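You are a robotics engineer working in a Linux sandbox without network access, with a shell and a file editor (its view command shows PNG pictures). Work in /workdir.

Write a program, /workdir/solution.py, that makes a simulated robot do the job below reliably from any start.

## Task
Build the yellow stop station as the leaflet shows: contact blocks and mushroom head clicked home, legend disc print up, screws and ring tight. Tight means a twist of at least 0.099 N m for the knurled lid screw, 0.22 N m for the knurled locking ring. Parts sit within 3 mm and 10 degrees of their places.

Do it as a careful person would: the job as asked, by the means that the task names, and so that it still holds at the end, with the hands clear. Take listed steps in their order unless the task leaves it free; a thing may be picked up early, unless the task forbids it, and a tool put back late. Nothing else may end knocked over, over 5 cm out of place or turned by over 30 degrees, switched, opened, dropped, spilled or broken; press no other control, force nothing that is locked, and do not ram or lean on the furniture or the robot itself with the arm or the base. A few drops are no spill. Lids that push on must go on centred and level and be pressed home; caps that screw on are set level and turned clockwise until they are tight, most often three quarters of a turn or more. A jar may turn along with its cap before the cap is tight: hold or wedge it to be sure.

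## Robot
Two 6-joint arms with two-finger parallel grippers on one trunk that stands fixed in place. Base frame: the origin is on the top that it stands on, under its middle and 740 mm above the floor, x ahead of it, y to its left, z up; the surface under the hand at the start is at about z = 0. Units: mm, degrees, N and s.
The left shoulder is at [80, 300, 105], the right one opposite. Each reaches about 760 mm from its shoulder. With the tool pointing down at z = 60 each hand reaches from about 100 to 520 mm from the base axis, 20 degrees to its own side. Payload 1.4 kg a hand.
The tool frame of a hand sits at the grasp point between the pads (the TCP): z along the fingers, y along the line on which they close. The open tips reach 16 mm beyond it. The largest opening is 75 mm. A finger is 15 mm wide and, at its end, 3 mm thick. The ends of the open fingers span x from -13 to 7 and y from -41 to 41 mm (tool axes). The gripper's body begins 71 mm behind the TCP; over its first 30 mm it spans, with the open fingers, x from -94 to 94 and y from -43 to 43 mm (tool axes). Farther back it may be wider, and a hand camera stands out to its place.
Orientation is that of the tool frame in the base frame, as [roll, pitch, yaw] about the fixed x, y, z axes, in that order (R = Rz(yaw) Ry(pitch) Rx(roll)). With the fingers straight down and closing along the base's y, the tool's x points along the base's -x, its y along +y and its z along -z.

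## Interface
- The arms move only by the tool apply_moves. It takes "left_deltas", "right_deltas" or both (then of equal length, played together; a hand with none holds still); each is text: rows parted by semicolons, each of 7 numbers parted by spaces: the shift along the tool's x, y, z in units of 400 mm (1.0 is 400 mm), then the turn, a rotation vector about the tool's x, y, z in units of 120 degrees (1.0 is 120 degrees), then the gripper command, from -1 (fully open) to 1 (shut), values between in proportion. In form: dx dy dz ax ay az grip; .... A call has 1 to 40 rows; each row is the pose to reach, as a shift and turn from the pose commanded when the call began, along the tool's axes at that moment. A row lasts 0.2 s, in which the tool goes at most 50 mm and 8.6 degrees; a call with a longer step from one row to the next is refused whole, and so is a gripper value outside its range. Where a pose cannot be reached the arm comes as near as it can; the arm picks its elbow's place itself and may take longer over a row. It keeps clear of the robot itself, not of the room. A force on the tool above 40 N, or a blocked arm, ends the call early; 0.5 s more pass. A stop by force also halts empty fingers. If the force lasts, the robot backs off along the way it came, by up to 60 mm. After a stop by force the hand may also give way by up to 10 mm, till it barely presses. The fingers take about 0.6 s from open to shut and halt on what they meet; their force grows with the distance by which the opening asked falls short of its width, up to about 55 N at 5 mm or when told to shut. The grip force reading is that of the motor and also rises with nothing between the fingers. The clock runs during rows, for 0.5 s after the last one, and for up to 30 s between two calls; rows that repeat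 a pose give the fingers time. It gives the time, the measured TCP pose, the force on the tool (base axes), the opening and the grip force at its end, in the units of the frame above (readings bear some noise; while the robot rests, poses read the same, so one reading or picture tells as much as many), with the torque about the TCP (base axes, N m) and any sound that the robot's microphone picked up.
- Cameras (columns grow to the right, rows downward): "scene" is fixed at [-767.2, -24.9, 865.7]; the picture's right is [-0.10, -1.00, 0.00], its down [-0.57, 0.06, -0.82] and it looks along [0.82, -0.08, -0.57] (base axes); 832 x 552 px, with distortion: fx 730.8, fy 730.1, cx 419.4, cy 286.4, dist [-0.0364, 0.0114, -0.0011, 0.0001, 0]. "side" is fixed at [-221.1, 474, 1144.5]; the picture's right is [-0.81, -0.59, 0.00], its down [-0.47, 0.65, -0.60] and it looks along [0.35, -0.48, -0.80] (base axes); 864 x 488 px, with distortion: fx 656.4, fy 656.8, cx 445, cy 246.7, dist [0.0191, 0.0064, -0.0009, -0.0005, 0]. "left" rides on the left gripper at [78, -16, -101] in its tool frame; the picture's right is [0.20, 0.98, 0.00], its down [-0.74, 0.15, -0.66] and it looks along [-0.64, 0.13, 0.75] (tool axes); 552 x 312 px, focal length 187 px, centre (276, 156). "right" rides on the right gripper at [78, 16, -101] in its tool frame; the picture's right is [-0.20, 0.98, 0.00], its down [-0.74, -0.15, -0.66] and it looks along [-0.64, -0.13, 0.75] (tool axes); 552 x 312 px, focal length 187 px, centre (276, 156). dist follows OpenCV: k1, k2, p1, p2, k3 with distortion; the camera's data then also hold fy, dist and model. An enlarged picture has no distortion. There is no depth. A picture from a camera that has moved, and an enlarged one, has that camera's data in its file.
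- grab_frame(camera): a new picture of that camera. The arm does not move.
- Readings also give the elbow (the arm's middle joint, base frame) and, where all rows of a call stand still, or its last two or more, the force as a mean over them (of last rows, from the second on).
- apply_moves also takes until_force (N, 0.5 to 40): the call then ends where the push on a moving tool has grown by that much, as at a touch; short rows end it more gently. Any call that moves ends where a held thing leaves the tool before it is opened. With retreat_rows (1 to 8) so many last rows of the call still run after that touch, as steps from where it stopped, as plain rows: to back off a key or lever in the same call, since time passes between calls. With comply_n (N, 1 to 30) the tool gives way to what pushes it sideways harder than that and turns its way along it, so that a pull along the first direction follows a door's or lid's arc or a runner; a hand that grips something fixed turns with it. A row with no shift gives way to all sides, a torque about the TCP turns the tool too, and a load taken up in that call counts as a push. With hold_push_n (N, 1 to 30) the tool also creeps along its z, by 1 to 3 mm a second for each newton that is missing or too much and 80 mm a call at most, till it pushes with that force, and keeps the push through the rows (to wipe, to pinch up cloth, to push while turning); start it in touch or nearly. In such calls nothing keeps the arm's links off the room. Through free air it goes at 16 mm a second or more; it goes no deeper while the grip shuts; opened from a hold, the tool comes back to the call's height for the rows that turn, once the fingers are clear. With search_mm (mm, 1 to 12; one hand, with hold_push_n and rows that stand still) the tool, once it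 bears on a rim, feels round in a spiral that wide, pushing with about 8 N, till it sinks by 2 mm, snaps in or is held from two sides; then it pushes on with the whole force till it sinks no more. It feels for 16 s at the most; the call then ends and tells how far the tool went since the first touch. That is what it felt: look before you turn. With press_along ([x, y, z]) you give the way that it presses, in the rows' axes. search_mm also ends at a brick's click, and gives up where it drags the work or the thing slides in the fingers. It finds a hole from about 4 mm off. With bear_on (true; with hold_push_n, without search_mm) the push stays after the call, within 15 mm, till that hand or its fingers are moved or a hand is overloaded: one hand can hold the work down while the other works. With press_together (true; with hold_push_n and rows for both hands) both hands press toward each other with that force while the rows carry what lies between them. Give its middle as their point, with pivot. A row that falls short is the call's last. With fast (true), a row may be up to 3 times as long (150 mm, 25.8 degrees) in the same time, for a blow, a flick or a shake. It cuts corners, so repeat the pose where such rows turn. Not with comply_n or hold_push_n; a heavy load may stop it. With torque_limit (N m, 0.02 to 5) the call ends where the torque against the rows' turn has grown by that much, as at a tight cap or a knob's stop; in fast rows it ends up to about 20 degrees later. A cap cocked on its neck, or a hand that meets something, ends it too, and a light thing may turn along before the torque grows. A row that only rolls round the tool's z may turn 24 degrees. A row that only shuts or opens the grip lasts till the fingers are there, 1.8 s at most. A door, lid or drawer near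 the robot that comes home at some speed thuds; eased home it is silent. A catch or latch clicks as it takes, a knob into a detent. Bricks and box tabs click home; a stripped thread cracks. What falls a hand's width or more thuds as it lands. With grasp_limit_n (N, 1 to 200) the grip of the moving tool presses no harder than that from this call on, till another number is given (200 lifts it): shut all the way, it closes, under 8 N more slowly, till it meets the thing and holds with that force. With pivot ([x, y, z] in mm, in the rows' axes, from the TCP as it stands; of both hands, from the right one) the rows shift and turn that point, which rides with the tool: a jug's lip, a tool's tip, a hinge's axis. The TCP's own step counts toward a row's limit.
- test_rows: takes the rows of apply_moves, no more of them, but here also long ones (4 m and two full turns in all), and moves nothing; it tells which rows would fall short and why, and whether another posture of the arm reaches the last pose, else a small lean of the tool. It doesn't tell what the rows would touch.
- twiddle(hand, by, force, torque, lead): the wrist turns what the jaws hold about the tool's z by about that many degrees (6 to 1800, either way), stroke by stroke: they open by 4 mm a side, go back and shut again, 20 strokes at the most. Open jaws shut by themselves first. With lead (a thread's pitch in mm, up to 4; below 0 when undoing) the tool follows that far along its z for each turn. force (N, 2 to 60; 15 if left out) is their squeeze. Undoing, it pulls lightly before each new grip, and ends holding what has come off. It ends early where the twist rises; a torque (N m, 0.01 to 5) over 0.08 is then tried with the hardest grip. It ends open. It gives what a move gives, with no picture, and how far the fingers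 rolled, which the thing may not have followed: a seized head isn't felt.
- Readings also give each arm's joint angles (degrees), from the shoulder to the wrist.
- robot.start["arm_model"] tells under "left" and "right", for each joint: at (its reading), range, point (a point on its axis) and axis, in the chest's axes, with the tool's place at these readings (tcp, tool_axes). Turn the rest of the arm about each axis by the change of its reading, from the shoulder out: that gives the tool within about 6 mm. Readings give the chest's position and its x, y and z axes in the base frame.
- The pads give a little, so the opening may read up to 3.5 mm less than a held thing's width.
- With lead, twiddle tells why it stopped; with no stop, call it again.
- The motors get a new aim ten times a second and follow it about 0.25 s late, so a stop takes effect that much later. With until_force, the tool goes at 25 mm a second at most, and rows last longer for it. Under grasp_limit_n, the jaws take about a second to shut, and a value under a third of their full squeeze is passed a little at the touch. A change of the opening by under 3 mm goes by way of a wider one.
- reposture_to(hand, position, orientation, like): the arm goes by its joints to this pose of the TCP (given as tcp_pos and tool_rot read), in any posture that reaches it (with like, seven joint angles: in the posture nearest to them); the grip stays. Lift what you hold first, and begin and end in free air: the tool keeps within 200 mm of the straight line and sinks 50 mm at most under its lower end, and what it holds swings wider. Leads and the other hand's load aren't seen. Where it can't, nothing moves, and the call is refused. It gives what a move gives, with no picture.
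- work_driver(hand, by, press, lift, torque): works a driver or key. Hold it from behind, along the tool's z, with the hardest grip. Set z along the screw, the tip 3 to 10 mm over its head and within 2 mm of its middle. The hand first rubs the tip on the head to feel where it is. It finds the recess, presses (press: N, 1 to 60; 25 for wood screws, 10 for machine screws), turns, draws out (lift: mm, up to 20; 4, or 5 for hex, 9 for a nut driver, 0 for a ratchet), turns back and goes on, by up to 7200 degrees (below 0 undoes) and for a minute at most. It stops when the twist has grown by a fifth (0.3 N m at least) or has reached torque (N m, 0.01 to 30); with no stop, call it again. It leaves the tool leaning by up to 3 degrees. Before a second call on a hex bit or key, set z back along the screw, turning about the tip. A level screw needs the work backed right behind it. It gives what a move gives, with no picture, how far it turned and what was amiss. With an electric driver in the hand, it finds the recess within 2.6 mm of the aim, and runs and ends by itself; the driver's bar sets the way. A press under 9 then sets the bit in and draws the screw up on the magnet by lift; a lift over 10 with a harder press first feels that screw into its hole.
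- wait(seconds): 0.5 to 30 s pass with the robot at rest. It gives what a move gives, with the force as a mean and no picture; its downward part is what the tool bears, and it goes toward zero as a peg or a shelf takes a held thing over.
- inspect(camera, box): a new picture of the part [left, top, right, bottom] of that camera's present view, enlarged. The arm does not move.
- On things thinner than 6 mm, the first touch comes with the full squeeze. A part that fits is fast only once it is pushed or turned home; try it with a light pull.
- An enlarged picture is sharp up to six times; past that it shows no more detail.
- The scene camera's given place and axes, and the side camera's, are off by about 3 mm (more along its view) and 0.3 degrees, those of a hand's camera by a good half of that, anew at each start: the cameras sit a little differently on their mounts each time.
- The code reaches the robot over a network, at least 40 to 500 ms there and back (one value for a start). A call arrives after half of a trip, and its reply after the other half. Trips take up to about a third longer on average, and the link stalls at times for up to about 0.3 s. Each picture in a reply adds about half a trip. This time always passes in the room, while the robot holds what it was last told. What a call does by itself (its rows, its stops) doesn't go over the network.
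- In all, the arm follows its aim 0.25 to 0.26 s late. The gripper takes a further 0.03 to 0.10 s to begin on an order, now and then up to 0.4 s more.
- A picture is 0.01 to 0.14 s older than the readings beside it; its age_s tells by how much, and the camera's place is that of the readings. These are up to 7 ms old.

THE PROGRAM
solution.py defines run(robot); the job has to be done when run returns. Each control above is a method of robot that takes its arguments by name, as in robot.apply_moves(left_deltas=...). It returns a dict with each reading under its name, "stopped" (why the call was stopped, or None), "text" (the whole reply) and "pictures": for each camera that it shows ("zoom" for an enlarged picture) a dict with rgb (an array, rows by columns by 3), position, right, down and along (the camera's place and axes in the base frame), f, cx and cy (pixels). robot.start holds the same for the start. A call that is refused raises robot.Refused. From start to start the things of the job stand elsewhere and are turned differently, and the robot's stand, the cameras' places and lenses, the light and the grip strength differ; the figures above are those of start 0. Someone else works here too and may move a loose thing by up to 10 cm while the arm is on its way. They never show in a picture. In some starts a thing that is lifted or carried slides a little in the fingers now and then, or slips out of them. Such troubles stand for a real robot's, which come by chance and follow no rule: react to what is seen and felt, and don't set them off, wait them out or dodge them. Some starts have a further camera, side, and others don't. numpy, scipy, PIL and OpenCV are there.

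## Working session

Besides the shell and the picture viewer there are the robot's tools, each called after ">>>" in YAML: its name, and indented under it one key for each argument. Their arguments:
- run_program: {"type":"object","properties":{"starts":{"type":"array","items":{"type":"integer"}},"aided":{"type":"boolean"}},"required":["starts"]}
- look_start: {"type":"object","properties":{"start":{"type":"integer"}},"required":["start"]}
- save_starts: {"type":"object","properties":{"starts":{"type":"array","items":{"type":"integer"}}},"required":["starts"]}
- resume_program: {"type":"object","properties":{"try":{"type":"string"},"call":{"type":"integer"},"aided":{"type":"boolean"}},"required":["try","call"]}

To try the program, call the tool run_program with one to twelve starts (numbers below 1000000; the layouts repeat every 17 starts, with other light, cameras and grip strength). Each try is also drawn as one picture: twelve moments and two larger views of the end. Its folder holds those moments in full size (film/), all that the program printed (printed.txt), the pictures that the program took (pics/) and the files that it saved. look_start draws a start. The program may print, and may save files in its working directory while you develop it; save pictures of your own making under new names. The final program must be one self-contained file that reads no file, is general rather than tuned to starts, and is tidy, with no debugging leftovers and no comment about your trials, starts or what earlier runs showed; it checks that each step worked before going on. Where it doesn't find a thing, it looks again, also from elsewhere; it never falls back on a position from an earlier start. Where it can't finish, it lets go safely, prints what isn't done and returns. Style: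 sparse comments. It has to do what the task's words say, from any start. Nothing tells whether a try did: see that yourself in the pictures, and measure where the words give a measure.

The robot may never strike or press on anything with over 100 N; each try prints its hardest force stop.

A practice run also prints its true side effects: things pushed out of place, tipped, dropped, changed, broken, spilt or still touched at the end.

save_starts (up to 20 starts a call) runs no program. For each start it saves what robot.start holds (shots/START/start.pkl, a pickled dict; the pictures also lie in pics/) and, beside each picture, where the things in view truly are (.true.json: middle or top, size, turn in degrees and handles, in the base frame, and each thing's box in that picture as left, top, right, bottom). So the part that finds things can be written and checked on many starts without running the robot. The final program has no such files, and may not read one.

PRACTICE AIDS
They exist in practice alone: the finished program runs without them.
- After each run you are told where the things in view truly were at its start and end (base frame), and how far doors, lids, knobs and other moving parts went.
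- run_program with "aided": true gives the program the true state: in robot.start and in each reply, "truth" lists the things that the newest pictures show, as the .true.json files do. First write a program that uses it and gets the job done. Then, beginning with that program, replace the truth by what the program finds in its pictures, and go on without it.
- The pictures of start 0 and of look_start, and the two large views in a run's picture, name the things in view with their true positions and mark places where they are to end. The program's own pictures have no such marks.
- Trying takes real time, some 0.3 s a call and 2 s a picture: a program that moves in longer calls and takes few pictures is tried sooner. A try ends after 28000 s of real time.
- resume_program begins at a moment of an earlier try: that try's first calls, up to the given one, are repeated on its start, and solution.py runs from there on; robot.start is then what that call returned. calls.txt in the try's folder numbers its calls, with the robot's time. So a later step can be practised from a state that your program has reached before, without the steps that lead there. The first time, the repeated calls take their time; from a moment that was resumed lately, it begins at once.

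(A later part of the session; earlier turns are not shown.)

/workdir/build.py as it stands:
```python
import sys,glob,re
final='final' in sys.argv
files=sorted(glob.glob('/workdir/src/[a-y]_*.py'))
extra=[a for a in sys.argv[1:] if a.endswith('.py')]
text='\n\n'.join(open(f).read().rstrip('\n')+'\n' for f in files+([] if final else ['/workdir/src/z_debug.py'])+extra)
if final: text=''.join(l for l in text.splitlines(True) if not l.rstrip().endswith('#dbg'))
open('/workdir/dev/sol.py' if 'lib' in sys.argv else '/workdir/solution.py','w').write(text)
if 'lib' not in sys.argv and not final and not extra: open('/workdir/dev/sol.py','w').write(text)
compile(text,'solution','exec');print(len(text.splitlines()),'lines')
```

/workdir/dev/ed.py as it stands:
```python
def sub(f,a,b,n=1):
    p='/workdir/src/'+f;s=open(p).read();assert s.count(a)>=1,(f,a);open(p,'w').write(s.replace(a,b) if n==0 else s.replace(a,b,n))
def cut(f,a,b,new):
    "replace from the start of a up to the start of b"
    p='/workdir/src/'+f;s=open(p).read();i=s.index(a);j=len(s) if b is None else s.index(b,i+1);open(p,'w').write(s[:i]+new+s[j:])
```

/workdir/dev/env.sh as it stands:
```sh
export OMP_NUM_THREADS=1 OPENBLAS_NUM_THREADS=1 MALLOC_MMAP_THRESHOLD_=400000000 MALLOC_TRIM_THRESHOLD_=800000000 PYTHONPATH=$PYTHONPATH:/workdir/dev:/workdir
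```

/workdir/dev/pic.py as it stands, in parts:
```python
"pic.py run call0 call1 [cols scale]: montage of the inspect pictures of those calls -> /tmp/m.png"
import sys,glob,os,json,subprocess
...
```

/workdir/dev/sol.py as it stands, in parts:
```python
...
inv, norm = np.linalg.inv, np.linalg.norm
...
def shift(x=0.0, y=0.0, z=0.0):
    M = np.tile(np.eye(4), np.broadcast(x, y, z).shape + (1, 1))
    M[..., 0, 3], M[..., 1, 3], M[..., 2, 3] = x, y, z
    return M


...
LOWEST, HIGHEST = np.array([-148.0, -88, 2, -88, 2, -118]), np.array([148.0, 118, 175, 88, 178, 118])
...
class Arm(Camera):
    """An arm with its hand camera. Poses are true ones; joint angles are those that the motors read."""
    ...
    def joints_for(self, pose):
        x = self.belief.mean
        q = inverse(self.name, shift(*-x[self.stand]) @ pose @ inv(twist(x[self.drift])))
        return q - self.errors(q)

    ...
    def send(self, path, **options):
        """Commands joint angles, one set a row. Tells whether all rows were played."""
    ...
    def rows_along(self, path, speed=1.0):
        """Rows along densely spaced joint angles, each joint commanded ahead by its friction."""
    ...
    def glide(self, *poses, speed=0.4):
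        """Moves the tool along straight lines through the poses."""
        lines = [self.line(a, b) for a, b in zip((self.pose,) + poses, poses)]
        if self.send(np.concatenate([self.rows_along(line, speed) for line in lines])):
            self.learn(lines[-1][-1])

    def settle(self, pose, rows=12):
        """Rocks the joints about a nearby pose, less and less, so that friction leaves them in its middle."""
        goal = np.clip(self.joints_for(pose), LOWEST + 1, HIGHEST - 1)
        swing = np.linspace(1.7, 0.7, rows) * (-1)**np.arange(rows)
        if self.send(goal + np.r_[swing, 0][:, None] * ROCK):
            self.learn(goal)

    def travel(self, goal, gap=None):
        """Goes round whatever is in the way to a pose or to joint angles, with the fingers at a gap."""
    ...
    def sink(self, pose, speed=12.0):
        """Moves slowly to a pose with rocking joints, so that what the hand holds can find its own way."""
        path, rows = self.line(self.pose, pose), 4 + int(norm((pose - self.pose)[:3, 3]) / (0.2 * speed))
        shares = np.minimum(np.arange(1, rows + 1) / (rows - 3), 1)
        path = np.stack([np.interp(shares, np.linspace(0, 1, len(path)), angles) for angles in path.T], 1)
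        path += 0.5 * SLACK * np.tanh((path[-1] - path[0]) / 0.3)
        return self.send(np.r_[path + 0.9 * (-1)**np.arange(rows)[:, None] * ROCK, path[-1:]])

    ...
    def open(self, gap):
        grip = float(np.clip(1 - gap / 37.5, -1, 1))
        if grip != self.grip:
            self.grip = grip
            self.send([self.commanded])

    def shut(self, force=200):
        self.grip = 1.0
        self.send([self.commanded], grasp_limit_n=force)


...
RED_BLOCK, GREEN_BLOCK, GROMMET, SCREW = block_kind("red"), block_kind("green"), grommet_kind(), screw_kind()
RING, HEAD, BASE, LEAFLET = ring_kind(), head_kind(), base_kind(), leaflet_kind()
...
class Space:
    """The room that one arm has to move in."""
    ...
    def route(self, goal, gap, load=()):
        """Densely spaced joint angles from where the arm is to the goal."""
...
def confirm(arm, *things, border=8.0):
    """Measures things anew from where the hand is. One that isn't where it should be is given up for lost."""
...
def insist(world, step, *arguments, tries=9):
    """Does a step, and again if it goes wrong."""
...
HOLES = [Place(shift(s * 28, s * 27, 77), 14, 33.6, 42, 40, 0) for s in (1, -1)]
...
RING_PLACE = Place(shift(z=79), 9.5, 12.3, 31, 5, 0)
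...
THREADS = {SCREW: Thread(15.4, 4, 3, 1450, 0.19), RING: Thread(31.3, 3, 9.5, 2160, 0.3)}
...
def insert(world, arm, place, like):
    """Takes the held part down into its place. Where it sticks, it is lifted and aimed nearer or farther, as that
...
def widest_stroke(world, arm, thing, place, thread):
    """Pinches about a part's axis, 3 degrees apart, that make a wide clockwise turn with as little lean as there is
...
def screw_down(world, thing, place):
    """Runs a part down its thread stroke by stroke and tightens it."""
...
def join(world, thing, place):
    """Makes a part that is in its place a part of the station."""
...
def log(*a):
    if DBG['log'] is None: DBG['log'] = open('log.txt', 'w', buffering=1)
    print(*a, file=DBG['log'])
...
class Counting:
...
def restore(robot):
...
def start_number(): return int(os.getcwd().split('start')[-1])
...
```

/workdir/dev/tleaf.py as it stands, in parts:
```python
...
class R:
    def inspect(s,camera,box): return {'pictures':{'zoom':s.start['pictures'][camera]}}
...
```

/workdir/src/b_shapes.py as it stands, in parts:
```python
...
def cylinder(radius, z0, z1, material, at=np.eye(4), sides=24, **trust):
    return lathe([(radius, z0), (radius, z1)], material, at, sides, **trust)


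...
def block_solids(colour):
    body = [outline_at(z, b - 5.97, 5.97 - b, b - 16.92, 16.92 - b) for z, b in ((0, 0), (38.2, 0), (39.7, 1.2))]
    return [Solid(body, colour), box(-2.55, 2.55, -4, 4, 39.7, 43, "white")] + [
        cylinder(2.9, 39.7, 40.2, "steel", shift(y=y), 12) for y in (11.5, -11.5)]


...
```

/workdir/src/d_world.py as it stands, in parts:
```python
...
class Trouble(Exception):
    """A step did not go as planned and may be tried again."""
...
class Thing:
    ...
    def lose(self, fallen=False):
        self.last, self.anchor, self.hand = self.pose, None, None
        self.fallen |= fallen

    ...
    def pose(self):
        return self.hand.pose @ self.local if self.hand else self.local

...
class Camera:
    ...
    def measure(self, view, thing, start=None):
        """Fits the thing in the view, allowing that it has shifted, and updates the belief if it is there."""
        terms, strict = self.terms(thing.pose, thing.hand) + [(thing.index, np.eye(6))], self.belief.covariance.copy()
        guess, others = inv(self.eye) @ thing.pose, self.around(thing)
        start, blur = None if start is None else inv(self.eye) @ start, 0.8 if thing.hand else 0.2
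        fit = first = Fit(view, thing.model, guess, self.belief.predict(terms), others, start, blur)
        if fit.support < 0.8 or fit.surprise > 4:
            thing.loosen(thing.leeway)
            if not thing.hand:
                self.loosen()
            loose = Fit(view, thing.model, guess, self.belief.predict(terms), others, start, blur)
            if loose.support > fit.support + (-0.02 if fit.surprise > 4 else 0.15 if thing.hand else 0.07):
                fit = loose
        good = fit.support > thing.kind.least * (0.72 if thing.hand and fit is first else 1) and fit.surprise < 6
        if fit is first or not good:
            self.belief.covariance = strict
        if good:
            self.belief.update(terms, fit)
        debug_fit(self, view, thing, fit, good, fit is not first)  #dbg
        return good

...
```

```bash
cd /workdir && . dev/env.sh && python3 - <<'E'
import sys; sys.path.insert(0,'dev')
from ed import *
sub('d_world.py','''        good = fit.support > thing.kind.least * (0.72 if thing.hand and fit is first else 1) and fit.surprise < 6
''','''        lenience = 0 if fit is not first else 0.28 if thing.hand else 0.12 + 0.04 * min(self.world.setbacks, 4)
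        good = fit.support > thing.kind.least * (1 - lenience) and fit.surprise < 6
''')
sub('b_shapes.py','''cylinder(2.9, 39.7, 40.2, "steel", shift(y=y), 12) for''','''cylinder(2.9, 39.7, 40.2, "steel", shift(y=y), 12, weight=0.5) for''')
E
cat > dev/x30.py <<'E'
def yaw_of(robot, arm, name):
    r = robot.inspect(camera=arm.name, box=[0, 0, 552, 312]); T = r['truth']
    T = T if isinstance(T, list) else T.get('things', T)
    t = max((t for t in T if name in t['name']), key=lambda t: t.get('centre', t.get('middle'))[2]); b = [t for t in T if 'base' in t['name']]
    return t.get('yaw', t.get('turn')) - (b[0].get('yaw', b[0].get('turn')) if b else np.nan)
_wring = wring
def wring(arm, path, twist):
    log('yaw before', yaw_of(arm.world.robot, arm, 'ring')); r = _wring(arm, path, twist); log('yaw after', yaw_of(arm.world.robot, arm, 'ring')); return r
def run(robot):
    robot = Counting(robot); world = restore(robot)[0]
    thing, place = insist(world, put_in, RING, [RING_PLACE])
    thread = THREADS[thing.kind]; arm = world.nearest_arm; name = 'ring'
    screw_down(world, thing, place)
    def joints(poses, up=0.0):
        return arm.joints_for(shift(z=up) @ world.station.pose @ poses)
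    (tools, entry), gap = widest_stroke(world, arm, thing, place, thread), thread.width + 9
    arm.sink(world.station.pose @ tools[entry], 20)
    arm.send(arm.rows_along(joints(tools[np.linspace(entry, 25, abs(25 - entry) + 1, dtype=int)], 1), 3.4), fast=True)
    arm.settle(world.station.pose @ tools[25], 6)
    lead = arm.lead(arm.pose[:3, 3], 8); arm.shut(); path = joints(tools)
    arm.send(path[25] + np.outer([0.3, 0.7, 1], lead))
    for ks in (np.arange(24, 10, -1.0), np.arange(12, 30, 0.5)):
        felt = []
        for k in ks:
            arm.send([(path[int(k)] + path[int(k + 0.5)]) / 2 + lead]); T = np.array(arm.reply[arm.name + "_ft_torque"])
            felt.append((k * 3, yaw_of(robot, arm, name), T[2]))
        for row in np.array(felt).T: log('CAL', row)
    arm.open(gap)
E
grep CHECKPOINT runs/046_start2016/log.txt | tail -4; echo /workdir/runs/046_start2016/ck_$(grep "DONE legend" runs/046_start2016/log.txt | cut -d' ' -f2).pkl > dev/resume.txt; python3 build.py dev/x30.py; cat dev/resume.txt
```

```text
CHECKPOINT 420 DONE screw t=707
CHECKPOINT 448 DONE legend disc t=754
CHECKPOINT 549 DONE ring t=944
CHECKPOINT 573 DONE mushroom head t=988
2269 lines
/workdir/runs/046_start2016/ck_448.pkl
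```

>>> resume_program:
  try: "runs/046_start2016"
  call: 448
  aided: true

```text
start 2016: the program crashed; ended at 1357 s after 273 calls; force stops 0; side effects: sb ring is still touched; picture: runs/047_start2016/film.png
truly, at the start (base frame, mm): stop station base middle [400.0, -129.0, 24.0], turned 72.0 degrees; cable grommet middle [239.0, -86.0, 10.0], turned 14.0 degrees; cable grommet middle [305.0, -24.0, 10.0], turned -150.0 degrees; stop station lid middle [382.0, -464.0, 30.0], turned -145.0 degrees; legend disc middle [601.0, -388.0, 31.0], turned -60.0 degrees; contact block middle [210.0, -11.0, 22.0], turned -47.0 degrees; contact block middle [79.0, -131.0, 22.0], turned 149.0 degrees; contact block middle [323.0, -232.0, 22.0], turned 159.0 degrees; knurled lid screw middle [451.0, -273.0, 8.0], turned -18.0 degrees; knurled lid screw middle [580.0, -193.0, 8.0], turned 66.0 degrees; knurled locking ring middle [356.0, -341.0, 5.0], turned 23.0 degrees; mushroom head middle [273.0, -284.0, 11.0], turned 80.0 degrees; screw holder middle [578.0, -349.0, 18.0], turned -60.0 degrees; stop station leaflet middle [606.0, -17.0, 133.0], turned -45.0 degrees
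truly, at the end (base frame, mm): stop station base middle [400.0, -129.0, 24.0], turned 72.0 degrees; cable grommet middle [389.0, -163.0, 32.0], turned 72.0 degrees; cable grommet middle [411.0, -95.0, 32.0], turned -108.0 degrees; stop station lid middle [440.0, -95.0, 57.0], turned -145.0 degrees; legend disc middle [602.0, -389.0, 31.0], turned -61.0 degrees; contact block middle [406.0, -112.0, 36.0], turned -107.0 degrees; contact block middle [400.0, -129.0, 35.0], turned 72.0 degrees; contact block middle [395.0, -145.0, 35.0], turned -108.0 degrees; knurled lid screw middle [120.0, -248.0, 8.0], turned -144.0 degrees; knurled lid screw middle [580.0, -193.0, 8.0], turned 66.0 degrees; knurled locking ring middle [298.0, -382.0, 161.0], turned -84.0 degrees; mushroom head middle [273.0, -284.0, 11.0], turned 80.0 degrees; screw holder middle [581.0, -349.0, 18.0], turned -61.0 degrees
the ring is not where it should be; trying again
the arm was stopped on its way; trying again
the base is not where it should be; trying again
the base is not to be seen; trying again
the base is not to be seen; trying again
the base is not to be seen; trying again
the base is not to be seen; trying again
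the base is not to be seen; trying again
the base is not to be seen; giving up
Traceback (most recent call last):
  File "solution.py", line 2252, in run
    thing, place = insist(world, put_in, RING, [RING_PLACE])
                   ~~~~~~^^^^^^^^^^^^^^^^^^^^^^^^^^^^^^^^^^^
  File "solution.py", line 1820, in insist
    return step(world, *arguments)
  File "solution.py", line 1950, in put_in
    arm, place, like = fetch(world, kind, places)
                       ~~~~~^^^^^^^^^^^^^^^^^^^^^
  File "solution.py", line 1779, in fetch
    find_station(world)
    ~~~~~~~~~~~~^^^^^^^
  File "solution.py", line 1581, in find_station
    raise Trouble("the base is not to be seen")
<run_path>.Trouble: the base is not to be seen
```

```bash
cd /workdir && . dev/env.sh && cat > dev/x30.py <<'E'
def yaw_of(robot, arm, name):
    r = robot.inspect(camera=arm.name, box=[0, 0, 552, 312]); T = r['truth']
    T = T if isinstance(T, list) else T.get('things', T)
    t = min((t for t in T if name in t['name']), key=lambda t: norm(arm.pose[:3, 3] - t.get('centre', t.get('middle')))); b = [t for t in T if 'base' in t['name']]
    return t.get('yaw', t.get('turn')) - (b[0].get('yaw', b[0].get('turn')) if b else np.nan)
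_wring = wring
def wring(arm, path, twist):
    name = 'ring' if arm.gap > 30 else 'lid screw'
    log('CAL before', name, yaw_of(arm.world.robot, arm, name)); r = _wring(arm, path, twist); log('CAL after', yaw_of(arm.world.robot, arm, name)); return r
_screw_down = screw_down
def screw_down(world, thing, place):
    _screw_down(world, thing, place)
    if thing.kind is SCREW and place is HOLES[0]: return
    robot = world.robot; thread = THREADS[thing.kind]; arm = world.nearest_arm; name = 'ring' if thing.kind is RING else 'lid screw'
    def joints(poses, up=0.0):
        return arm.joints_for(shift(z=up) @ world.station.pose @ poses)
    (tools, entry), gap = widest_stroke(world, arm, thing, place, thread), thread.width + 9
    arm.travel(joints(tools[entry], 20)); confirm(arm, world.station, border=15)
    arm.settle(shift(z=20) @ world.station.pose @ tools[entry], 6)
    arm.sink(world.station.pose @ tools[entry], 20)
    arm.send(arm.rows_along(joints(tools[np.linspace(entry, 25, abs(25 - entry) + 1, dtype=int)], 1), 3.4), fast=True)
    arm.settle(world.station.pose @ tools[25], 6)
    lead = arm.lead(arm.pose[:3, 3], 8); arm.shut(); path = joints(tools)
    arm.send(path[25] + np.outer([0.3, 0.7, 1], lead))
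    for ks in (np.arange(24, 6, -1.0), np.arange(8, 29, 0.5)):
        felt = []
        for k in ks:
            arm.send([(path[int(k)] + path[int(k + 0.5)]) / 2 + lead]); T = np.array(arm.reply[arm.name + "_ft_torque"])
            felt.append((k * 3, yaw_of(robot, arm, name), T[2]))
        for row in np.array(felt).T: log('CAL', *row.round(2))
    arm.send(np.linspace(arm.commanded, arm.joints, 3)[1:]); arm.open(gap); arm.glide(shift(z=25) @ arm.pose)
E
python3 build.py dev/x30.py
```

```text
2272 lines
```

>>> run_program:
  starts: [2016,2029]
  aided: true

```text
start 2016: the program ran to its end; ended at 1144 s after 853 calls; force stops 0; side effects: none; picture: runs/048_start2016/film.png
truly, at the start (base frame, mm): stop station base middle [400.0, -129.0, 24.0], turned 72.0 degrees; cable grommet middle [239.0, -86.0, 10.0], turned 14.0 degrees; cable grommet middle [305.0, -24.0, 10.0], turned -150.0 degrees; stop station lid middle [382.0, -464.0, 30.0], turned -145.0 degrees; legend disc middle [601.0, -388.0, 31.0], turned -60.0 degrees; contact block middle [210.0, -11.0, 22.0], turned -47.0 degrees; contact block middle [79.0, -131.0, 22.0], turned 149.0 degrees; contact block middle [323.0, -232.0, 22.0], turned 159.0 degrees; knurled lid screw middle [451.0, -273.0, 8.0], turned -18.0 degrees; knurled lid screw middle [580.0, -193.0, 8.0], turned 66.0 degrees; knurled locking ring middle [356.0, -341.0, 5.0], turned 23.0 degrees; mushroom head middle [273.0, -284.0, 11.0], turned 80.0 degrees; screw holder middle [578.0, -349.0, 18.0], turned -60.0 degrees; stop station leaflet middle [606.0, -17.0, 133.0], turned -45.0 degrees
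truly, at the end (base frame, mm): stop station base middle [400.0, -128.0, 24.0], turned 72.0 degrees; cable grommet middle [389.0, -162.0, 32.0], turned 72.0 degrees; cable grommet middle [411.0, -95.0, 32.0], turned -108.0 degrees; stop station lid middle [400.0, -128.0, 73.0], turned -108.0 degrees; legend disc middle [400.0, -128.0, 78.0], turned -59.0 degrees; contact block middle [405.0, -112.0, 35.0], turned -108.0 degrees; contact block middle [400.0, -128.0, 35.0], turned 72.0 degrees; contact block middle [395.0, -145.0, 35.0], turned -108.0 degrees; knurled lid screw middle [417.0, -163.0, 67.0], turned 75.0 degrees; knurled lid screw middle [383.0, -93.0, 67.0], turned 77.0 degrees; knurled locking ring middle [400.0, -128.0, 84.0], turned 50.0 degrees; mushroom head middle [400.0, -128.0, 104.0], turned 123.0 degrees; screw holder middle [578.0, -349.0, 18.0], turned -60.0 degrees

start 2029: the program ran to its end; ended at 1460 s after 1017 calls; force stops 0; side effects: none; picture: runs/048_start2029/film.png
truly, at the start (base frame, mm): stop station base middle [282.0, -148.0, 24.0], turned -47.0 degrees; cable grommet middle [426.0, -131.0, 10.0], turned -138.0 degrees; cable grommet middle [73.0, 40.0, 10.0], turned -117.0 degrees; stop station lid middle [370.0, -382.0, 30.0], turned 141.0 degrees; legend disc middle [489.0, -288.0, 31.0], turned -54.0 degrees; contact block middle [140.0, -12.0, 22.0], turned 168.0 degrees; contact block middle [126.0, -217.0, 22.0], turned -128.0 degrees; contact block middle [168.0, -300.0, 22.0], turned -10.0 degrees; knurled lid screw middle [565.0, -245.0, 8.0], turned -116.0 degrees; knurled lid screw middle [655.0, -213.0, 8.0], turned 44.0 degrees; knurled locking ring middle [288.0, -296.0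, 5.0], turned -63.0 degrees; mushroom head middle [104.0, -117.0, 11.0], turned -147.0 degrees; screw holder middle [462.0, -252.0, 18.0], turned -54.0 degrees; stop station leaflet middle [493.0, 14.0, 133.0], turned -46.0 degrees
truly, at the end (base frame, mm): stop station base middle [282.0, -149.0, 24.0], turned -47.0 degrees; cable grommet middle [306.0, -175.0, 32.0], turned 133.0 degrees; cable grommet middle [257.0, -123.0, 32.0], turned -47.0 degrees; stop station lid middle [282.0, -149.0, 73.0], turned 133.0 degrees; legend disc middle [282.0, -149.0, 78.0], turned -11.0 degrees; contact block middle [294.0, -161.0, 35.0], turned -46.0 degrees; contact block middle [282.0, -149.0, 35.0], turned 133.0 degrees; contact block middle [270.0, -137.0, 35.0], turned 134.0 degrees; knurled lid screw middle [321.0, -151.0, 67.0], turned 89.0 degrees; knurled lid screw middle [243.0, -147.0, 67.0], turned 101.0 degrees; knurled locking ring middle [282.0, -149.0, 84.0], turned -34.0 degrees; mushroom head middle [282.0, -149.0, 104.0], turned -162.0 degrees; screw holder middle [462.0, -252.0, 18.0], turned -54.0 degrees; stop station leaflet middle [493.0, 14.0, 133.0], turned -46.0 degrees
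the green block is not where it should be; trying again
the green block is not where it should be; trying again
the green block has been moved; trying again
```

```bash
cd /workdir && . dev/env.sh && python3 - <<'E'
import numpy as np, matplotlib; matplotlib.use('Agg')
import matplotlib.pyplot as plt
fig,ax=plt.subplots(2,2,figsize=(12,7))
for i,s in enumerate((2016,2029)):
    L=[l.split()[1:] for l in open(f'runs/048_start{s}/log.txt') if l.startswith('CAL')]
    k=0;j=0
    for n,l in enumerate(L):
        if l[0] in('before','after'): print(s,l); 
        elif L[n-1][0]=='after':
            R=[np.array(x,float) for x in L[n:n+6]]; a=ax[i,j];j+=1; fin=float(L[n-1][1]); bef=float(L[n-2][-1])
            w=lambda y:(fin-y+180)%360-180
            a.plot(w(R[1]),R[2],'b.-');a.plot(w(R[4]),R[5],'r.-');a.axvline(0);a.axvline(w(bef),c='g');a.grid();a.set_title(f'{s} {L[n-2][1:-1]}')
plt.tight_layout();plt.savefig('/tmp/m.png',dpi=80)
E
grep -h "wring" runs/048_start20*/log.txt;  grep -n "green\|TROUBLE" runs/048_start2029/log.txt | sed 's/  */ /g' | cut -c1-150 | sed -n 3,26p
```

```text
  wring [-0.   -0.07 -0.06 -0.02 -0.02 -0.03 -0.04 -0.   -0.06  0.01] z 91.2
  wring [0.07 0.15 0.12 0.09 0.2  0.22 0.16 0.17 0.3 ] z 89.8
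  wring [0.03 0.04 0.04 0.12 0.09 0.11 0.18 0.14 0.11 0.19 0.25 0.12 0.16 0.23 0.19 0.2 ] z 91.8
  wring [0.12 0.15 0.19 0.24 0.27 0.33 0.48] z 92.9
  wring [0.05 0.05 0.09 0.06 0.1  0.06 0.15 0.12 0.07 0.12 0.11 0.13 0.16 0.28 0.15 0.18 0.21] z 93.1
  wring [0.05 0.17 0.14 0.15 0.13 0.12 0.2  0.18 0.15 0.21 0.31] z 94.7
  wring [0.09 0.13 0.13 0.11 0.17 0.14 0.17 0.24 0.36 0.22 0.3  0.37] z 94.9
92: plan green block [ 128.02 -217.39 -0. ] right total 21.2 via table lean -40 w 11.6 4.0 (8, 0) tilt 0.00 up [ 0. -0. 1.] 
93: rec right green block [ 128.02 -217.4 21.5 ] merit 0.69 [ 126.65 -218.57 0.08] up [-0.01 -0. 1. ] 
94: fit041 right green block ok s=0.68 z=1.7 len=161 [-1.72 0.31 0.43 -0.05 0.39 0.43] ERR -1.9 0.0 0.0 tilt 0.0/0 
95: fit042 right green block BAD LOOSE s=0.56 z=1.1 len=158 [ 0.26 -0.7 1.51 0.25 0.47 0.12] ERR -1.7 0.7 0.0 tilt 0.0/0 
96:TROUBLE the green block is not where it should be t=158
97: rec right green block [ 132. -222. 22.] merit 0.71 [ 127.33 -218.08 -0.2 ] up [-0. -0. 1.] 
98: fit043 right green block ok s=0.71 z=0.4 len=159 [ 0.04 0.01 -0.08 -0.05 0.1 0.01] ERR -1.4 0.8 -0.0 tilt 0.0/0 
99: plan green block [ 127.39 -217.82 -0. ] right total 22.0 via table lean -40 w 11.6 4.0 (15, 0) tilt -0.00 up [-0. -0. 1.] 
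100: rec right green block [ 127.39 -217.82 21.5 ] merit 0.69 [ 127.8 -217.16 0.09] up [-0. -0. 1.] 
101: fit044 right green block ok s=0.67 z=1.3 len=160 [ 0.74 0.09 0.04 -0.04 0.04 0.27] ERR -1.4 0.5 0.0 tilt 0.0/0 
102: fit045 right green block BAD LOOSE s=0.58 z=1.2 len=160 [ 0.53 -0.66 1.93 0.34 0.39 -0.11] ERR -1.1 1.0 0.0 tilt 0.0/0 
103:TROUBLE the green block is not where it should be t=174
104: rec right green block [ 132. -222. 22.] merit 0.71 [ 127.25 -217.81 0.05] up [-0. -0. 1.] 
105: fit046 right green block ok s=0.73 z=0.3 len=160 [ 0.02 0.03 0.04 -0.04 0.05 0.03] ERR -1.2 0.8 0.0 tilt 0.0/0 
106: plan green block [ 127.24 -217.66 0. ] right total 22.8 via table lean -40 w 11.6 4.0 (8, 0) tilt -0.00 up [-0. -0. 1.] 
107: rec right green block [ 127.24 -217.66 21.5 ] merit 0.69 [ 127.99 -217.42 0.19] up [-0. -0. 1.] 
108: fit047 right green block ok s=0.67 z=1.2 len=160 [ 0.64 -0.38 0.05 -0.02 0.05 -0.12] ERR -1.7 0.4 0.0 tilt 0.0/0 
109: fit048 right green block ok LOOSE s=0.59 z=1.0 len=159 [ 0.06 -0.17 1.51 0.31 0.39 0.23] ERR -1.8 1.1 0.0 tilt 0.0/0 
112: fit049 right green block(held) ok s=0.53 z=2.1 len=134 [-0.08 1.4 0.27 2.9 -0.13 0.22] ERR -1.1 0.7 -0.8 tilt 2.8/2 
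114: fit050 right green block(held) ok s=0.53 z=0.6 len=133 [-0.05 0.19 0.07 0.38 0.04 -0.05] ERR -1.1 0.8 4.1 tilt 0.3/0 
115: rec right green block [203.65 4.04 21.5 ] merit 0.74 [205.06 3.04 42.57] up [ 0.16 0.14 -0.98] ASKEW
116: fit051 right green block ok s=0.95 z=0.2 len=105 [ 0.02 0.07 -0.3 2.58 -0.01 0.11] ERR 1.1 3.2 -0.7 tilt 169.3/0 
117: plan green block [205.04 3.08 42.88] right total 34.0 via table lean 46 w 33.6 4.0 None tilt 0.09 up [ 0.16 0.09 -0.98] askew
118: rec right green block [201.87 0.67 21.75] merit 0.90 [204.07 5.69 1.51] up [0. 0.01 1. ] Traceback (most recent call last):
  File "<stdin>", line 1, in <module>
ModuleNotFoundError: No module named 'matplotlib'
```

View /tmp/m.png

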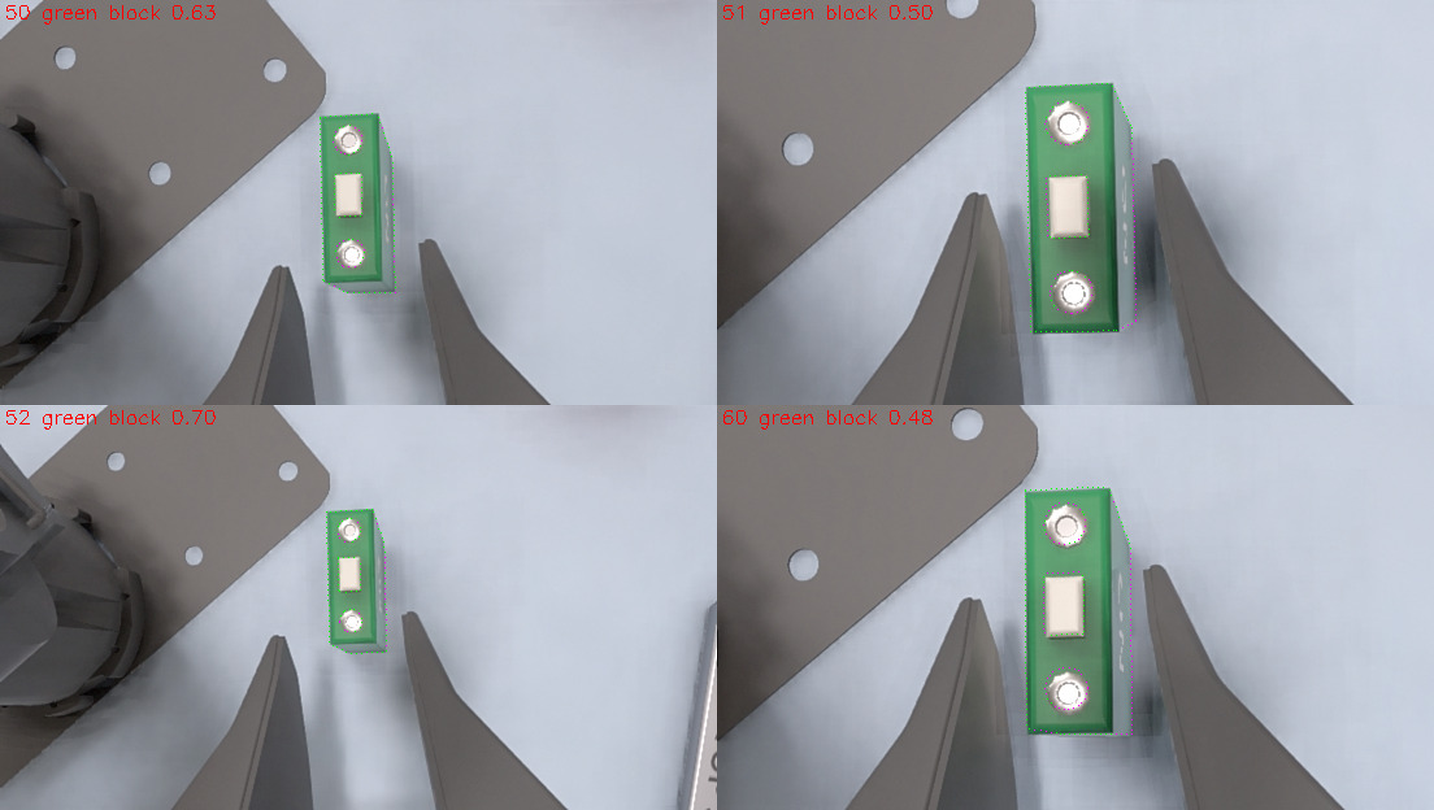

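```bash
cd /workdir && . dev/env.sh && python3 - <<'E'
import numpy as np
np.set_printoptions(precision=2,suppress=True,linewidth=250)
for i,s in enumerate((2016,2029)):
    L=[l.split()[1:] for l in open(f'runs/048_start{s}/log.txt') if l.startswith('CAL')]
    for n,l in enumerate(L):
        if l[0] in('before','after'): continue
        elif L[n-1][0]=='after':
            R=[np.array(x,float) for x in L[n:n+6]]; fin=float(L[n-1][1]); bef=float(L[n-2][-1])
            w=lambda y:(fin-y+180)%360-180
            print(s,L[n-2][1:-1],'before wring at',w(bef))
            print(' undo',' '.join('%d:%.2f'%p for p in zip(w(R[1]),R[2])))
            y,t=w(R[4]),R[5]
            print(' redo',' '.join('%.0f:%.2f'%(y[k:k+3].mean(),t[k:k+3].mean()) for k in range(0,len(y),3)))
E
```

```text
2016 ['lid', 'screw'] before wring at -11.0
 undo -1:-0.34 -3:-0.24 -7:-0.19 -10:-0.19 -12:-0.16 -16:-0.13 -19:-0.13 -22:-0.09 -25:-0.08 -28:-0.11 -31:-0.09 -34:-0.10 -37:-0.10 -40:-0.06 -44:-0.05 -46:-0.14 -49:-0.08 -52:-0.07
 redo -50:0.06 -46:0.04 -41:0.05 -37:0.07 -33:0.08 -29:0.09 -25:0.08 -20:0.08 -17:0.16 -13:0.19 -9:0.21 -5:0.21 -2:0.29 2:0.32
2016 ['ring'] before wring at -8.0
 undo 0:-0.34 -3:-0.32 -6:-0.30 -9:-0.21 -13:-0.19 -17:-0.10 -19:-0.10 -22:-0.10 -26:-0.08 -29:-0.05 -31:-0.05 -34:-0.10 -38:-0.08 -40:-0.10 -44:-0.09 -47:-0.10 -50:-0.17 -53:-0.12
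 redo -50:0.07 -46:0.08 -41:0.09 -36:0.07 -32:0.07 -28:0.09 -23:0.09 -19:0.12 -15:0.10 -11:0.17 -7:0.25 -3:0.32 1:0.43 4:0.58
2029 ['lid', 'screw'] before wring at -18.0
 undo 0:-0.28 -2:-0.27 -4:-0.23 -7:-0.20 -10:-0.19 -13:-0.24 -15:-0.15 -18:-0.12 -21:-0.10 -24:-0.16 -27:-0.06 -31:-0.12 -33:-0.07 -36:-0.06 -40:-0.14 -43:-0.14 -46:-0.08 -49:-0.07
 redo -47:0.06 -42:0.12 -37:0.09 -33:0.11 -29:0.09 -25:0.15 -21:0.10 -17:0.13 -12:0.16 -8:0.20 -4:0.28 -1:0.31 3:0.38 6:0.40
2029 ['ring'] before wring at -15.0
 undo 0:-0.49 -2:-0.33 -6:-0.28 -9:-0.20 -12:-0.17 -15:-0.13 -18:-0.13 -22:-0.13 -25:-0.11 -28:-0.10 -31:-0.07 -34:-0.12 -38:-0.08 -40:-0.13 -43:-0.13 -46:-0.12 -50:-0.09 -52:-0.11
 redo -50:0.04 -46:0.08 -41:0.08 -37:0.09 -33:0.06 -29:0.08 -25:0.09 -20:0.11 -16:0.14 -12:0.20 -7:0.26 -4:0.29 -0:0.47 3:0.49
```

```bash
cd /workdir
grep -H -B3 "slipped out" runs/0[2-4]*/log.txt | sed 's/  */ /g; s/runs.//; s/.log.txt//' | cut -c1-170; grep -c "held.*LOOSE" runs/04[126]*/log.txt | grep -v ":0"
```

```text
023_start2- fit239 right ring(held) ok s=0.75 z=0.6 len=76 [-0.12 -0.04 -0.34 -0.07 0.39 -0. ]
023_start2- target 0 5.0
023_start2- STOP right 929.7 stopped in row 11 (right hand): the held thing left the tool; the commanded pose is now the measured one [] [-8.5, 0.0, -3.2]
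023_start2:TROUBLE the ring slipped out of the fingers t=930
--
036_start1114- fit206 left lid(held) ok s=0.82 z=2.2 len=355 [-0.81 -0.64 1.42 -0.44 0.42 -0.19]
036_start1114- target 0 5.2
036_start1114- STOP left 631.9 stopped in row 11 (left hand): the held thing left the tool; the commanded pose is now the measured one [] [-3.1, 2.3, -2.2]
036_start1114:TROUBLE the lid slipped out of the fingers t=632
--
042_start2009- at grasp [-1.18 0.84 -1.39]
042_start2009- shut 55.0 56.6 50.2
042_start2009- STOP right 844.7 stopped in row 6 (right hand): the held thing left the tool; the commanded pose is now the measured one [] [1.0, 0.1, 1.5]
042_start2009:TROUBLE the legend disc slipped out of the fingers t=845
runs/041_start1107/log.txt:10
runs/041_start1111/log.txt:4
runs/041_start1114/log.txt:14
runs/042_start2006/log.txt:1
runs/042_start2007/log.txt:1
runs/042_start2008/log.txt:2
runs/046_start2018/log.txt:1
```

```bash
cd /workdir && . dev/env.sh && python3 - <<'E'
import sys; sys.path.insert(0,'dev')
from ed import *
sub('d_world.py','''        lenience = 0 if fit is not first else 0.28 if thing.hand else 0.12 + 0.04 * min(self.world.setbacks, 4)
''','''        lenience = (fit is first) * (0.28 if thing.hand else 0.12) + 0.04 * min(self.world.setbacks, 3)
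''')
E
cat > dev/x31.py <<'E'
_rng = np.random.default_rng(start_number())
_DROPS = set(_rng.choice(11, 3, replace=False))
_travel = Arm.travel
def travel(self, goal, gap=None):
    step = len(self.world.filled)
    if self.load and step in _DROPS:
        _DROPS.discard(step)
        q = self.joints_for(goal) if np.ndim(goal) == 2 else goal
        path = Space(self.world, self).route(np.clip(q, LOWEST + 1, HIGHEST - 1), self.gap, self.cargo)
        rows = self.rows_along(path, 0.7); k = max(1, int(len(rows) * _rng.uniform(0.1, 1)))
        self.send(rows[:k])
        thing, self.load = self.load, None
        log('DROP', thing.kind.name, self.pose[:3, 3], k, len(rows)); print('DROP', thing.kind.name)
        self.open(self.gap + 3.5); self.shut(); thing.lose(fallen=True)
        if self.gap > 2: self.open(self.gap + 8); self.shut()
        raise Trouble(f"the {thing.kind.name} slipped out of the fingers")
    return _travel(self, goal, gap)
Arm.travel = travel
E
python3 build.py dev/x31.py
```

```text
2259 lines
```

>>> run_program:
  starts: [3001,3002,3003,3004,3005,3006]

```text
start 3001: the program ran to its end; ended at 1345 s after 802 calls; force stops 0; side effects: none; picture: runs/049_start3001/film.png
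truly, at the start (base frame, mm): stop station base middle [305.0, 83.0, 24.0], turned 73.0 degrees; cable grommet middle [451.0, 148.0, 10.0], turned 71.0 degrees; cable grommet middle [204.0, 317.0, 10.0], turned -145.0 degrees; stop station lid middle [321.0, -208.0, 30.0], turned -87.0 degrees; legend disc middle [453.0, -119.0, 31.0], turned -85.0 degrees; contact block middle [204.0, 253.0, 22.0], turned 163.0 degrees; contact block middle [288.0, 380.0, 22.0], turned 149.0 degrees; contact block middle [186.0, -1.0, 22.0], turned -28.0 degrees; knurled lid screw middle [440.0, 106.0, 8.0], turned -76.0 degrees; knurled lid screw middle [155.0, -189.0, 8.0], turned -28.0 degrees; knurled locking ring middle [343.0, -96.0, 5.0], turned 64.0 degrees; mushroom head middle [176.0, 378.0, 11.0], turned 47.0 degrees; screw holder middle [448.0, -74.0, 18.0], turned -85.0 degrees; stop station leaflet middle [610.0, 84.0, 133.0], turned -89.0 degrees
truly, at the end (base frame, mm): stop station base middle [305.0, 83.0, 24.0], turned 73.0 degrees; cable grommet middle [295.0, 49.0, 32.0], turned -107.0 degrees; cable grommet middle [316.0, 117.0, 32.0], turned -107.0 degrees; stop station lid middle [305.0, 83.0, 73.0], turned -107.0 degrees; legend disc middle [305.0, 83.0, 78.0], turned -55.0 degrees; contact block middle [300.0, 67.0, 35.0], turned 73.0 degrees; contact block middle [305.0, 83.0, 35.0], turned 73.0 degrees; contact block middle [310.0, 99.0, 35.0], turned -107.0 degrees; knurled lid screw middle [323.0, 48.0, 67.0], turned 12.0 degrees; knurled lid screw middle [288.0, 118.0, 67.0], turned 127.0 degrees; knurled locking ring middle [305.0, 83.0, 84.0], turned 70.0 degrees; mushroom head middle [305.0, 83.0, 104.0], turned -47.0 degrees; screw holder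 middle [448.0, -74.0, 18.0], turned -85.0 degrees
DROP red block
the red block slipped out of the fingers; trying again
the red block has been moved; trying again
DROP grommet
the grommet slipped out of the fingers; trying again
DROP ring
the ring slipped out of the fingers; trying again

start 3002: the program ran to its end; ended at 2820 s after 1638 calls; force stops 0; side effects: none; picture: runs/049_start3002/film.png
truly, at the start (base frame, mm): stop station base middle [400.0, -129.0, 24.0], turned 72.0 degrees; cable grommet middle [239.0, -86.0, 10.0], turned 14.0 degrees; cable grommet middle [305.0, -24.0, 10.0], turned -150.0 degrees; stop station lid middle [382.0, -464.0, 30.0], turned -145.0 degrees; legend disc middle [601.0, -388.0, 31.0], turned -60.0 degrees; contact block middle [210.0, -11.0, 22.0], turned -47.0 degrees; contact block middle [79.0, -131.0, 22.0], turned 149.0 degrees; contact block middle [323.0, -232.0, 22.0], turned 159.0 degrees; knurled lid screw middle [451.0, -273.0, 8.0], turned -18.0 degrees; knurled lid screw middle [580.0, -193.0, 8.0], turned 66.0 degrees; knurled locking ring middle [356.0, -341.0, 5.0], turned 23.0 degrees; mushroom head middle [273.0, -284.0, 11.0], turned 80.0 degrees; screw holder middle [578.0, -349.0, 18.0], turned -60.0 degrees; stop station leaflet middle [606.0, -17.0, 133.0], turned -45.0 degrees
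truly, at the end (base frame, mm): stop station base middle [400.0, -129.0, 24.0], turned 72.0 degrees; cable grommet middle [239.0, -86.0, 10.0], turned 14.0 degrees; cable grommet middle [305.0, -24.0, 10.0], turned -150.0 degrees; stop station lid middle [382.0, -464.0, 30.0], turned -145.0 degrees; legend disc middle [601.0, -388.0, 31.0], turned -60.0 degrees; contact block middle [395.0, -145.0, 35.0], turned -108.0 degrees; contact block middle [400.0, -129.0, 35.0], turned 73.0 degrees; contact block middle [281.0, -136.0, 22.0], turned 90.0 degrees; knurled lid screw middle [451.0, -273.0, 8.0], turned -18.0 degrees; knurled lid screw middle [580.0, -193.0, 8.0], turned 66.0 degrees; knurled locking ring middle [356.0, -341.0, 5.0], turned 23.0 degrees; mushroom head middle [273.0, -284.0, 11.0], turned 80.0 degrees; screw holder middle [578.0, -349.0, 18.0], turned -60.0 degrees
DROP red block
the red block slipped out of the fingers; trying again
DROP green block
the green block slipped out of the fingers; trying again
the hand doesn't get to the green block; trying again
the hand doesn't get to the green block; trying again
the red block is not where it should be; trying again
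the red block can't be grasped as it has to be; trying again
the red block can't be grasped as it has to be; trying again
the red block can't be grasped as it has to be; trying again
the red block can't be grasped as it has to be; trying again
the red block can't be grasped as it has to be; trying again
the red block can't be grasped as it has to be; trying again
the red block can't be grasped as it has to be; trying again
the red block can't be grasped as it has to be; giving up
Not done the red block can't be grasped as it has to be 2

start 3003: the program ran to its end; ended at 1351 s after 749 calls; force stops 0; side effects: none; picture: runs/049_start3003/film.png
truly, at the start (base frame, mm): stop station base middle [403.0, -191.0, 24.0], turned 134.0 degrees; cable grommet middle [353.0, -16.0, 10.0], turned 43.0 degrees; cable grommet middle [334.0, -247.0, 10.0], turned 132.0 degrees; stop station lid middle [300.0, -324.0, 30.0], turned -174.0 degrees; legend disc middle [616.0, -300.0, 31.0], turned -44.0 degrees; contact block middle [204.0, -299.0, 22.0], turned -143.0 degrees; contact block middle [307.0, -106.0, 22.0], turned -49.0 degrees; contact block middle [236.0, -263.0, 22.0], turned -148.0 degrees; knurled lid screw middle [217.0, -199.0, 8.0], turned -45.0 degrees; knurled lid screw middle [538.0, -345.0, 8.0], turned 61.0 degrees; knurled locking ring middle [467.0, -300.0, 5.0], turned 164.0 degrees; mushroom head middle [188.0, 41.0, 11.0], turned 78.0 degrees; screw holder middle [584.0, -269.0, 18.0], turned -44.0 degrees; stop station leaflet middle [508.0, 30.0, 133.0], turned -43.0 degrees
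truly, at the end (base frame, mm): stop station base middle [402.0, -191.0, 24.0], turned 134.0 degrees; cable grommet middle [377.0, -166.0, 32.0], turned -46.0 degrees; cable grommet middle [427.0, -217.0, 32.0], turned 134.0 degrees; stop station lid middle [402.0, -191.0, 73.0], turned 134.0 degrees; legend disc middle [402.0, -192.0, 78.0], turned -71.0 degrees; contact block middle [414.0, -203.0, 35.0], turned 135.0 degrees; contact block middle [402.0, -191.0, 35.0], turned -45.0 degrees; contact block middle [390.0, -179.0, 35.0], turned 135.0 degrees; knurled lid screw middle [441.0, -192.0, 67.0], turned 66.0 degrees; knurled lid screw middle [364.0, -190.0, 67.0], turned 81.0 degrees; knurled locking ring middle [402.0, -191.0, 84.0], turned 168.0 degrees; mushroom head middle [402.0, -191.0, 104.0], turned -67.0 degrees; stop station leaflet middle [508.0, 30.0, 133.0], turned -43.0 degrees; screw holder middle [584.0, -269.0, 18.0], turned -44.0 degrees
DROP red block
the red block slipped out of the fingers; trying again
DROP legend disc
the legend disc slipped out of the fingers; trying again
DROP mushroom head
the mushroom head slipped out of the fingers; trying again
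the mushroom head is not where it should be; trying again
the mushroom head has been moved; trying again
the mushroom head is not where it should be; trying again
the mushroom head has been moved; trying again
the mushroom head has been moved; trying again
the mushroom head has been moved; trying again
the mushroom head is not where it should be; trying again

start 3004: the program ran to its end; ended at 1251 s after 730 calls; force stops 0; side effects: none; picture: runs/049_start3004/film.png
truly, at the start (base frame, mm): stop station base middle [288.0, -193.0, 24.0], turned -47.0 degrees; cable grommet middle [217.0, -44.0, 10.0], turned -117.0 degrees; cable grommet middle [115.0, 60.0, 10.0], turned -80.0 degrees; stop station lid middle [279.0, -409.0, 30.0], turned 149.0 degrees; legend disc middle [507.0, -387.0, 31.0], turned -70.0 degrees; contact block middle [290.0, -45.0, 22.0], turned 75.0 degrees; contact block middle [303.0, -3.0, 22.0], turned 27.0 degrees; contact block middle [89.0, -73.0, 22.0], turned -69.0 degrees; knurled lid screw middle [204.0, -295.0, 8.0], turned 125.0 degrees; knurled lid screw middle [339.0, -539.0, 8.0], turned 152.0 degrees; knurled locking ring middle [401.0, -126.0, 5.0], turned 128.0 degrees; mushroom head middle [175.0, -73.0, 11.0], turned 60.0 degrees; screw holder middle [492.0, -345.0, 18.0], turned -70.0 degrees; stop station leaflet middle [490.0, 0.0, 133.0], turned -45.0 degrees
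truly, at the end (base frame, mm): stop station base middle [287.0, -195.0, 24.0], turned -47.0 degrees; cable grommet middle [263.0, -169.0, 32.0], turned -47.0 degrees; cable grommet middle [311.0, -220.0, 32.0], turned 133.0 degrees; stop station lid middle [287.0, -194.0, 73.0], turned 133.0 degrees; legend disc middle [287.0, -195.0, 78.0], turned -73.0 degrees; contact block middle [276.0, -182.0, 35.0], turned -47.0 degrees; contact block middle [287.0, -195.0, 35.0], turned -47.0 degrees; contact block middle [299.0, -207.0, 35.0], turned 133.0 degrees; knurled lid screw middle [326.0, -197.0, 67.0], turned 20.0 degrees; knurled lid screw middle [249.0, -192.0, 67.0], turned 60.0 degrees; knurled locking ring middle [287.0, -194.0, 84.0], turned 99.0 degrees; mushroom head middle [287.0, -194.0, 104.0], turned 4.0 degrees; screw holder middle [492.0, -345.0, 18.0], turned -70.0 degrees; stop station leaflet middle [490.0, 0.0, 133.0], turned -45.0 degrees
DROP red block
the red block slipped out of the fingers; trying again
DROP grommet
the grommet slipped out of the fingers; trying again
the screw is not where it should be; trying again
DROP legend disc
the legend disc slipped out of the fingers; trying again

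start 3005: the program ran to its end; ended at 234 s after 163 calls; force stops 0; side effects: none; picture: runs/049_start3005/film.png
truly, at the start (base frame, mm): stop station base middle [361.0, -163.0, 24.0], turned -136.0 degrees; cable grommet middle [321.0, -269.0, 10.0], turned 150.0 degrees; cable grommet middle [214.0, -40.0, 10.0], turned 160.0 degrees; stop station lid middle [224.0, -397.0, 30.0], turned -14.0 degrees; legend disc middle [602.0, -250.0, 31.0], turned -23.0 degrees; contact block middle [212.0, -157.0, 22.0], turned 71.0 degrees; contact block middle [281.0, -236.0, 22.0], turned -122.0 degrees; contact block middle [408.0, -262.0, 22.0], turned -121.0 degrees; knurled lid screw middle [690.0, -281.0, 8.0], turned -57.0 degrees; knurled lid screw middle [290.0, -316.0, 8.0], turned -96.0 degrees; knurled locking ring middle [509.0, -452.0, 5.0], turned -37.0 degrees; mushroom head middle [294.0, 15.0, 11.0], turned 88.0 degrees; screw holder middle [561.0, -233.0, 18.0], turned -23.0 degrees; stop station leaflet middle [533.0, 42.0, 133.0], turned -46.0 degrees
truly, at the end (base frame, mm): stop station base middle [361.0, -163.0, 24.0], turned -136.0 degrees; cable grommet middle [321.0, -269.0, 10.0], turned 150.0 degrees; cable grommet middle [214.0, -40.0, 10.0], turned 160.0 degrees; stop station lid middle [224.0, -397.0, 30.0], turned -14.0 degrees; legend disc middle [602.0, -250.0, 31.0], turned -23.0 degrees; contact block middle [348.0, -175.0, 35.0], turned 44.0 degrees; contact block middle [361.0, -163.0, 35.0], turned -136.0 degrees; contact block middle [520.0, -263.0, 6.0], turned -94.0 degrees; knurled lid screw middle [690.0, -281.0, 8.0], turned -57.0 degrees; knurled lid screw middle [290.0, -316.0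, 8.0], turned -96.0 degrees; knurled locking ring middle [509.0, -452.0, 5.0], turned -37.0 degrees; mushroom head middle [294.0, 15.0, 11.0], turned 88.0 degrees; stop station leaflet middle [533.0, 42.0, 133.0], turned -46.0 degrees; screw holder middle [561.0, -233.0, 18.0], turned -23.0 degrees
DROP red block
the red block slipped out of the fingers; trying again
no grasp brings the red block to its place; trying again
no grasp brings the red block to its place; trying again
no grasp brings the red block to its place; trying again
no grasp brings the red block to its place; trying again
no grasp brings the red block to its place; trying again
no grasp brings the red block to its place; trying again
no grasp brings the red block to its place; trying again
no grasp brings the red block to its place; trying again
no grasp brings the red block to its place; giving up
Not done no grasp brings the red block to its place 2

start 3006: the program ran to its end; ended at 2652 s after 1388 calls; force stops 0; side effects: none; picture: runs/049_start3006/film.png
truly, at the start (base frame, mm): stop station base middle [259.0, -305.0, 24.0], turned -130.0 degrees; cable grommet middle [270.0, -12.0, 10.0], turned -55.0 degrees; cable grommet middle [345.0, -13.0, 10.0], turned 134.0 degrees; stop station lid middle [381.0, -372.0, 30.0], turned -132.0 degrees; legend disc middle [524.0, -259.0, 31.0], turned -32.0 degrees; contact block middle [368.0, -108.0, 22.0], turned -14.0 degrees; contact block middle [370.0, -268.0, 22.0], turned 35.0 degrees; contact block middle [229.0, -155.0, 22.0], turned 169.0 degrees; knurled lid screw middle [604.0, -446.0, 8.0], turned -56.0 degrees; knurled lid screw middle [318.0, -183.0, 8.0], turned -49.0 degrees; knurled locking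 ring middle [488.0, -480.0, 5.0], turned -169.0 degrees; mushroom head middle [68.0, 92.0, 11.0], turned 28.0 degrees; screw holder middle [486.0, -235.0, 18.0], turned -32.0 degrees; stop station leaflet middle [603.0, -10.0, 133.0], turned -45.0 degrees
truly, at the end (base frame, mm): stop station base middle [259.0, -305.0, 24.0], turned -130.0 degrees; cable grommet middle [270.0, -12.0, 10.0], turned -55.0 degrees; cable grommet middle [345.0, -13.0, 10.0], turned 134.0 degrees; stop station lid middle [381.0, -372.0, 30.0], turned -132.0 degrees; legend disc middle [524.0, -259.0, 31.0], turned -32.0 degrees; contact block middle [248.0, -318.0, 35.0], turned 51.0 degrees; contact block middle [259.0, -305.0, 35.0], turned 51.0 degrees; contact block middle [217.0, -82.0, 22.0], turned -114.0 degrees; knurled lid screw middle [604.0, -446.0, 8.0], turned -56.0 degrees; knurled lid screw middle [318.0, -183.0, 8.0], turned -49.0 degrees; knurled locking ring middle [488.0, -480.0, 5.0], turned -169.0 degrees; mushroom head middle [68.0, 92.0, 11.0], turned 28.0 degrees; screw holder middle [486.0, -235.0, 18.0], turned -32.0 degrees
DROP red block
the red block slipped out of the fingers; trying again
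DROP green block
the green block slipped out of the fingers; trying again
DROP red block
the red block slipped out of the fingers; trying again
the red block has been moved; trying again
the red block can't be grasped as it has to be; trying again
the red block can't be grasped as it has to be; trying again
the red block can't be grasped as it has to be; trying again
the red block can't be grasped as it has to be; trying again
the red block can't be grasped as it has to be; trying again
the red block can't be grasped as it has to be; trying again
the red block can't be grasped as it has to be; giving up
Not done the red block can't be grasped as it has to be 2
```

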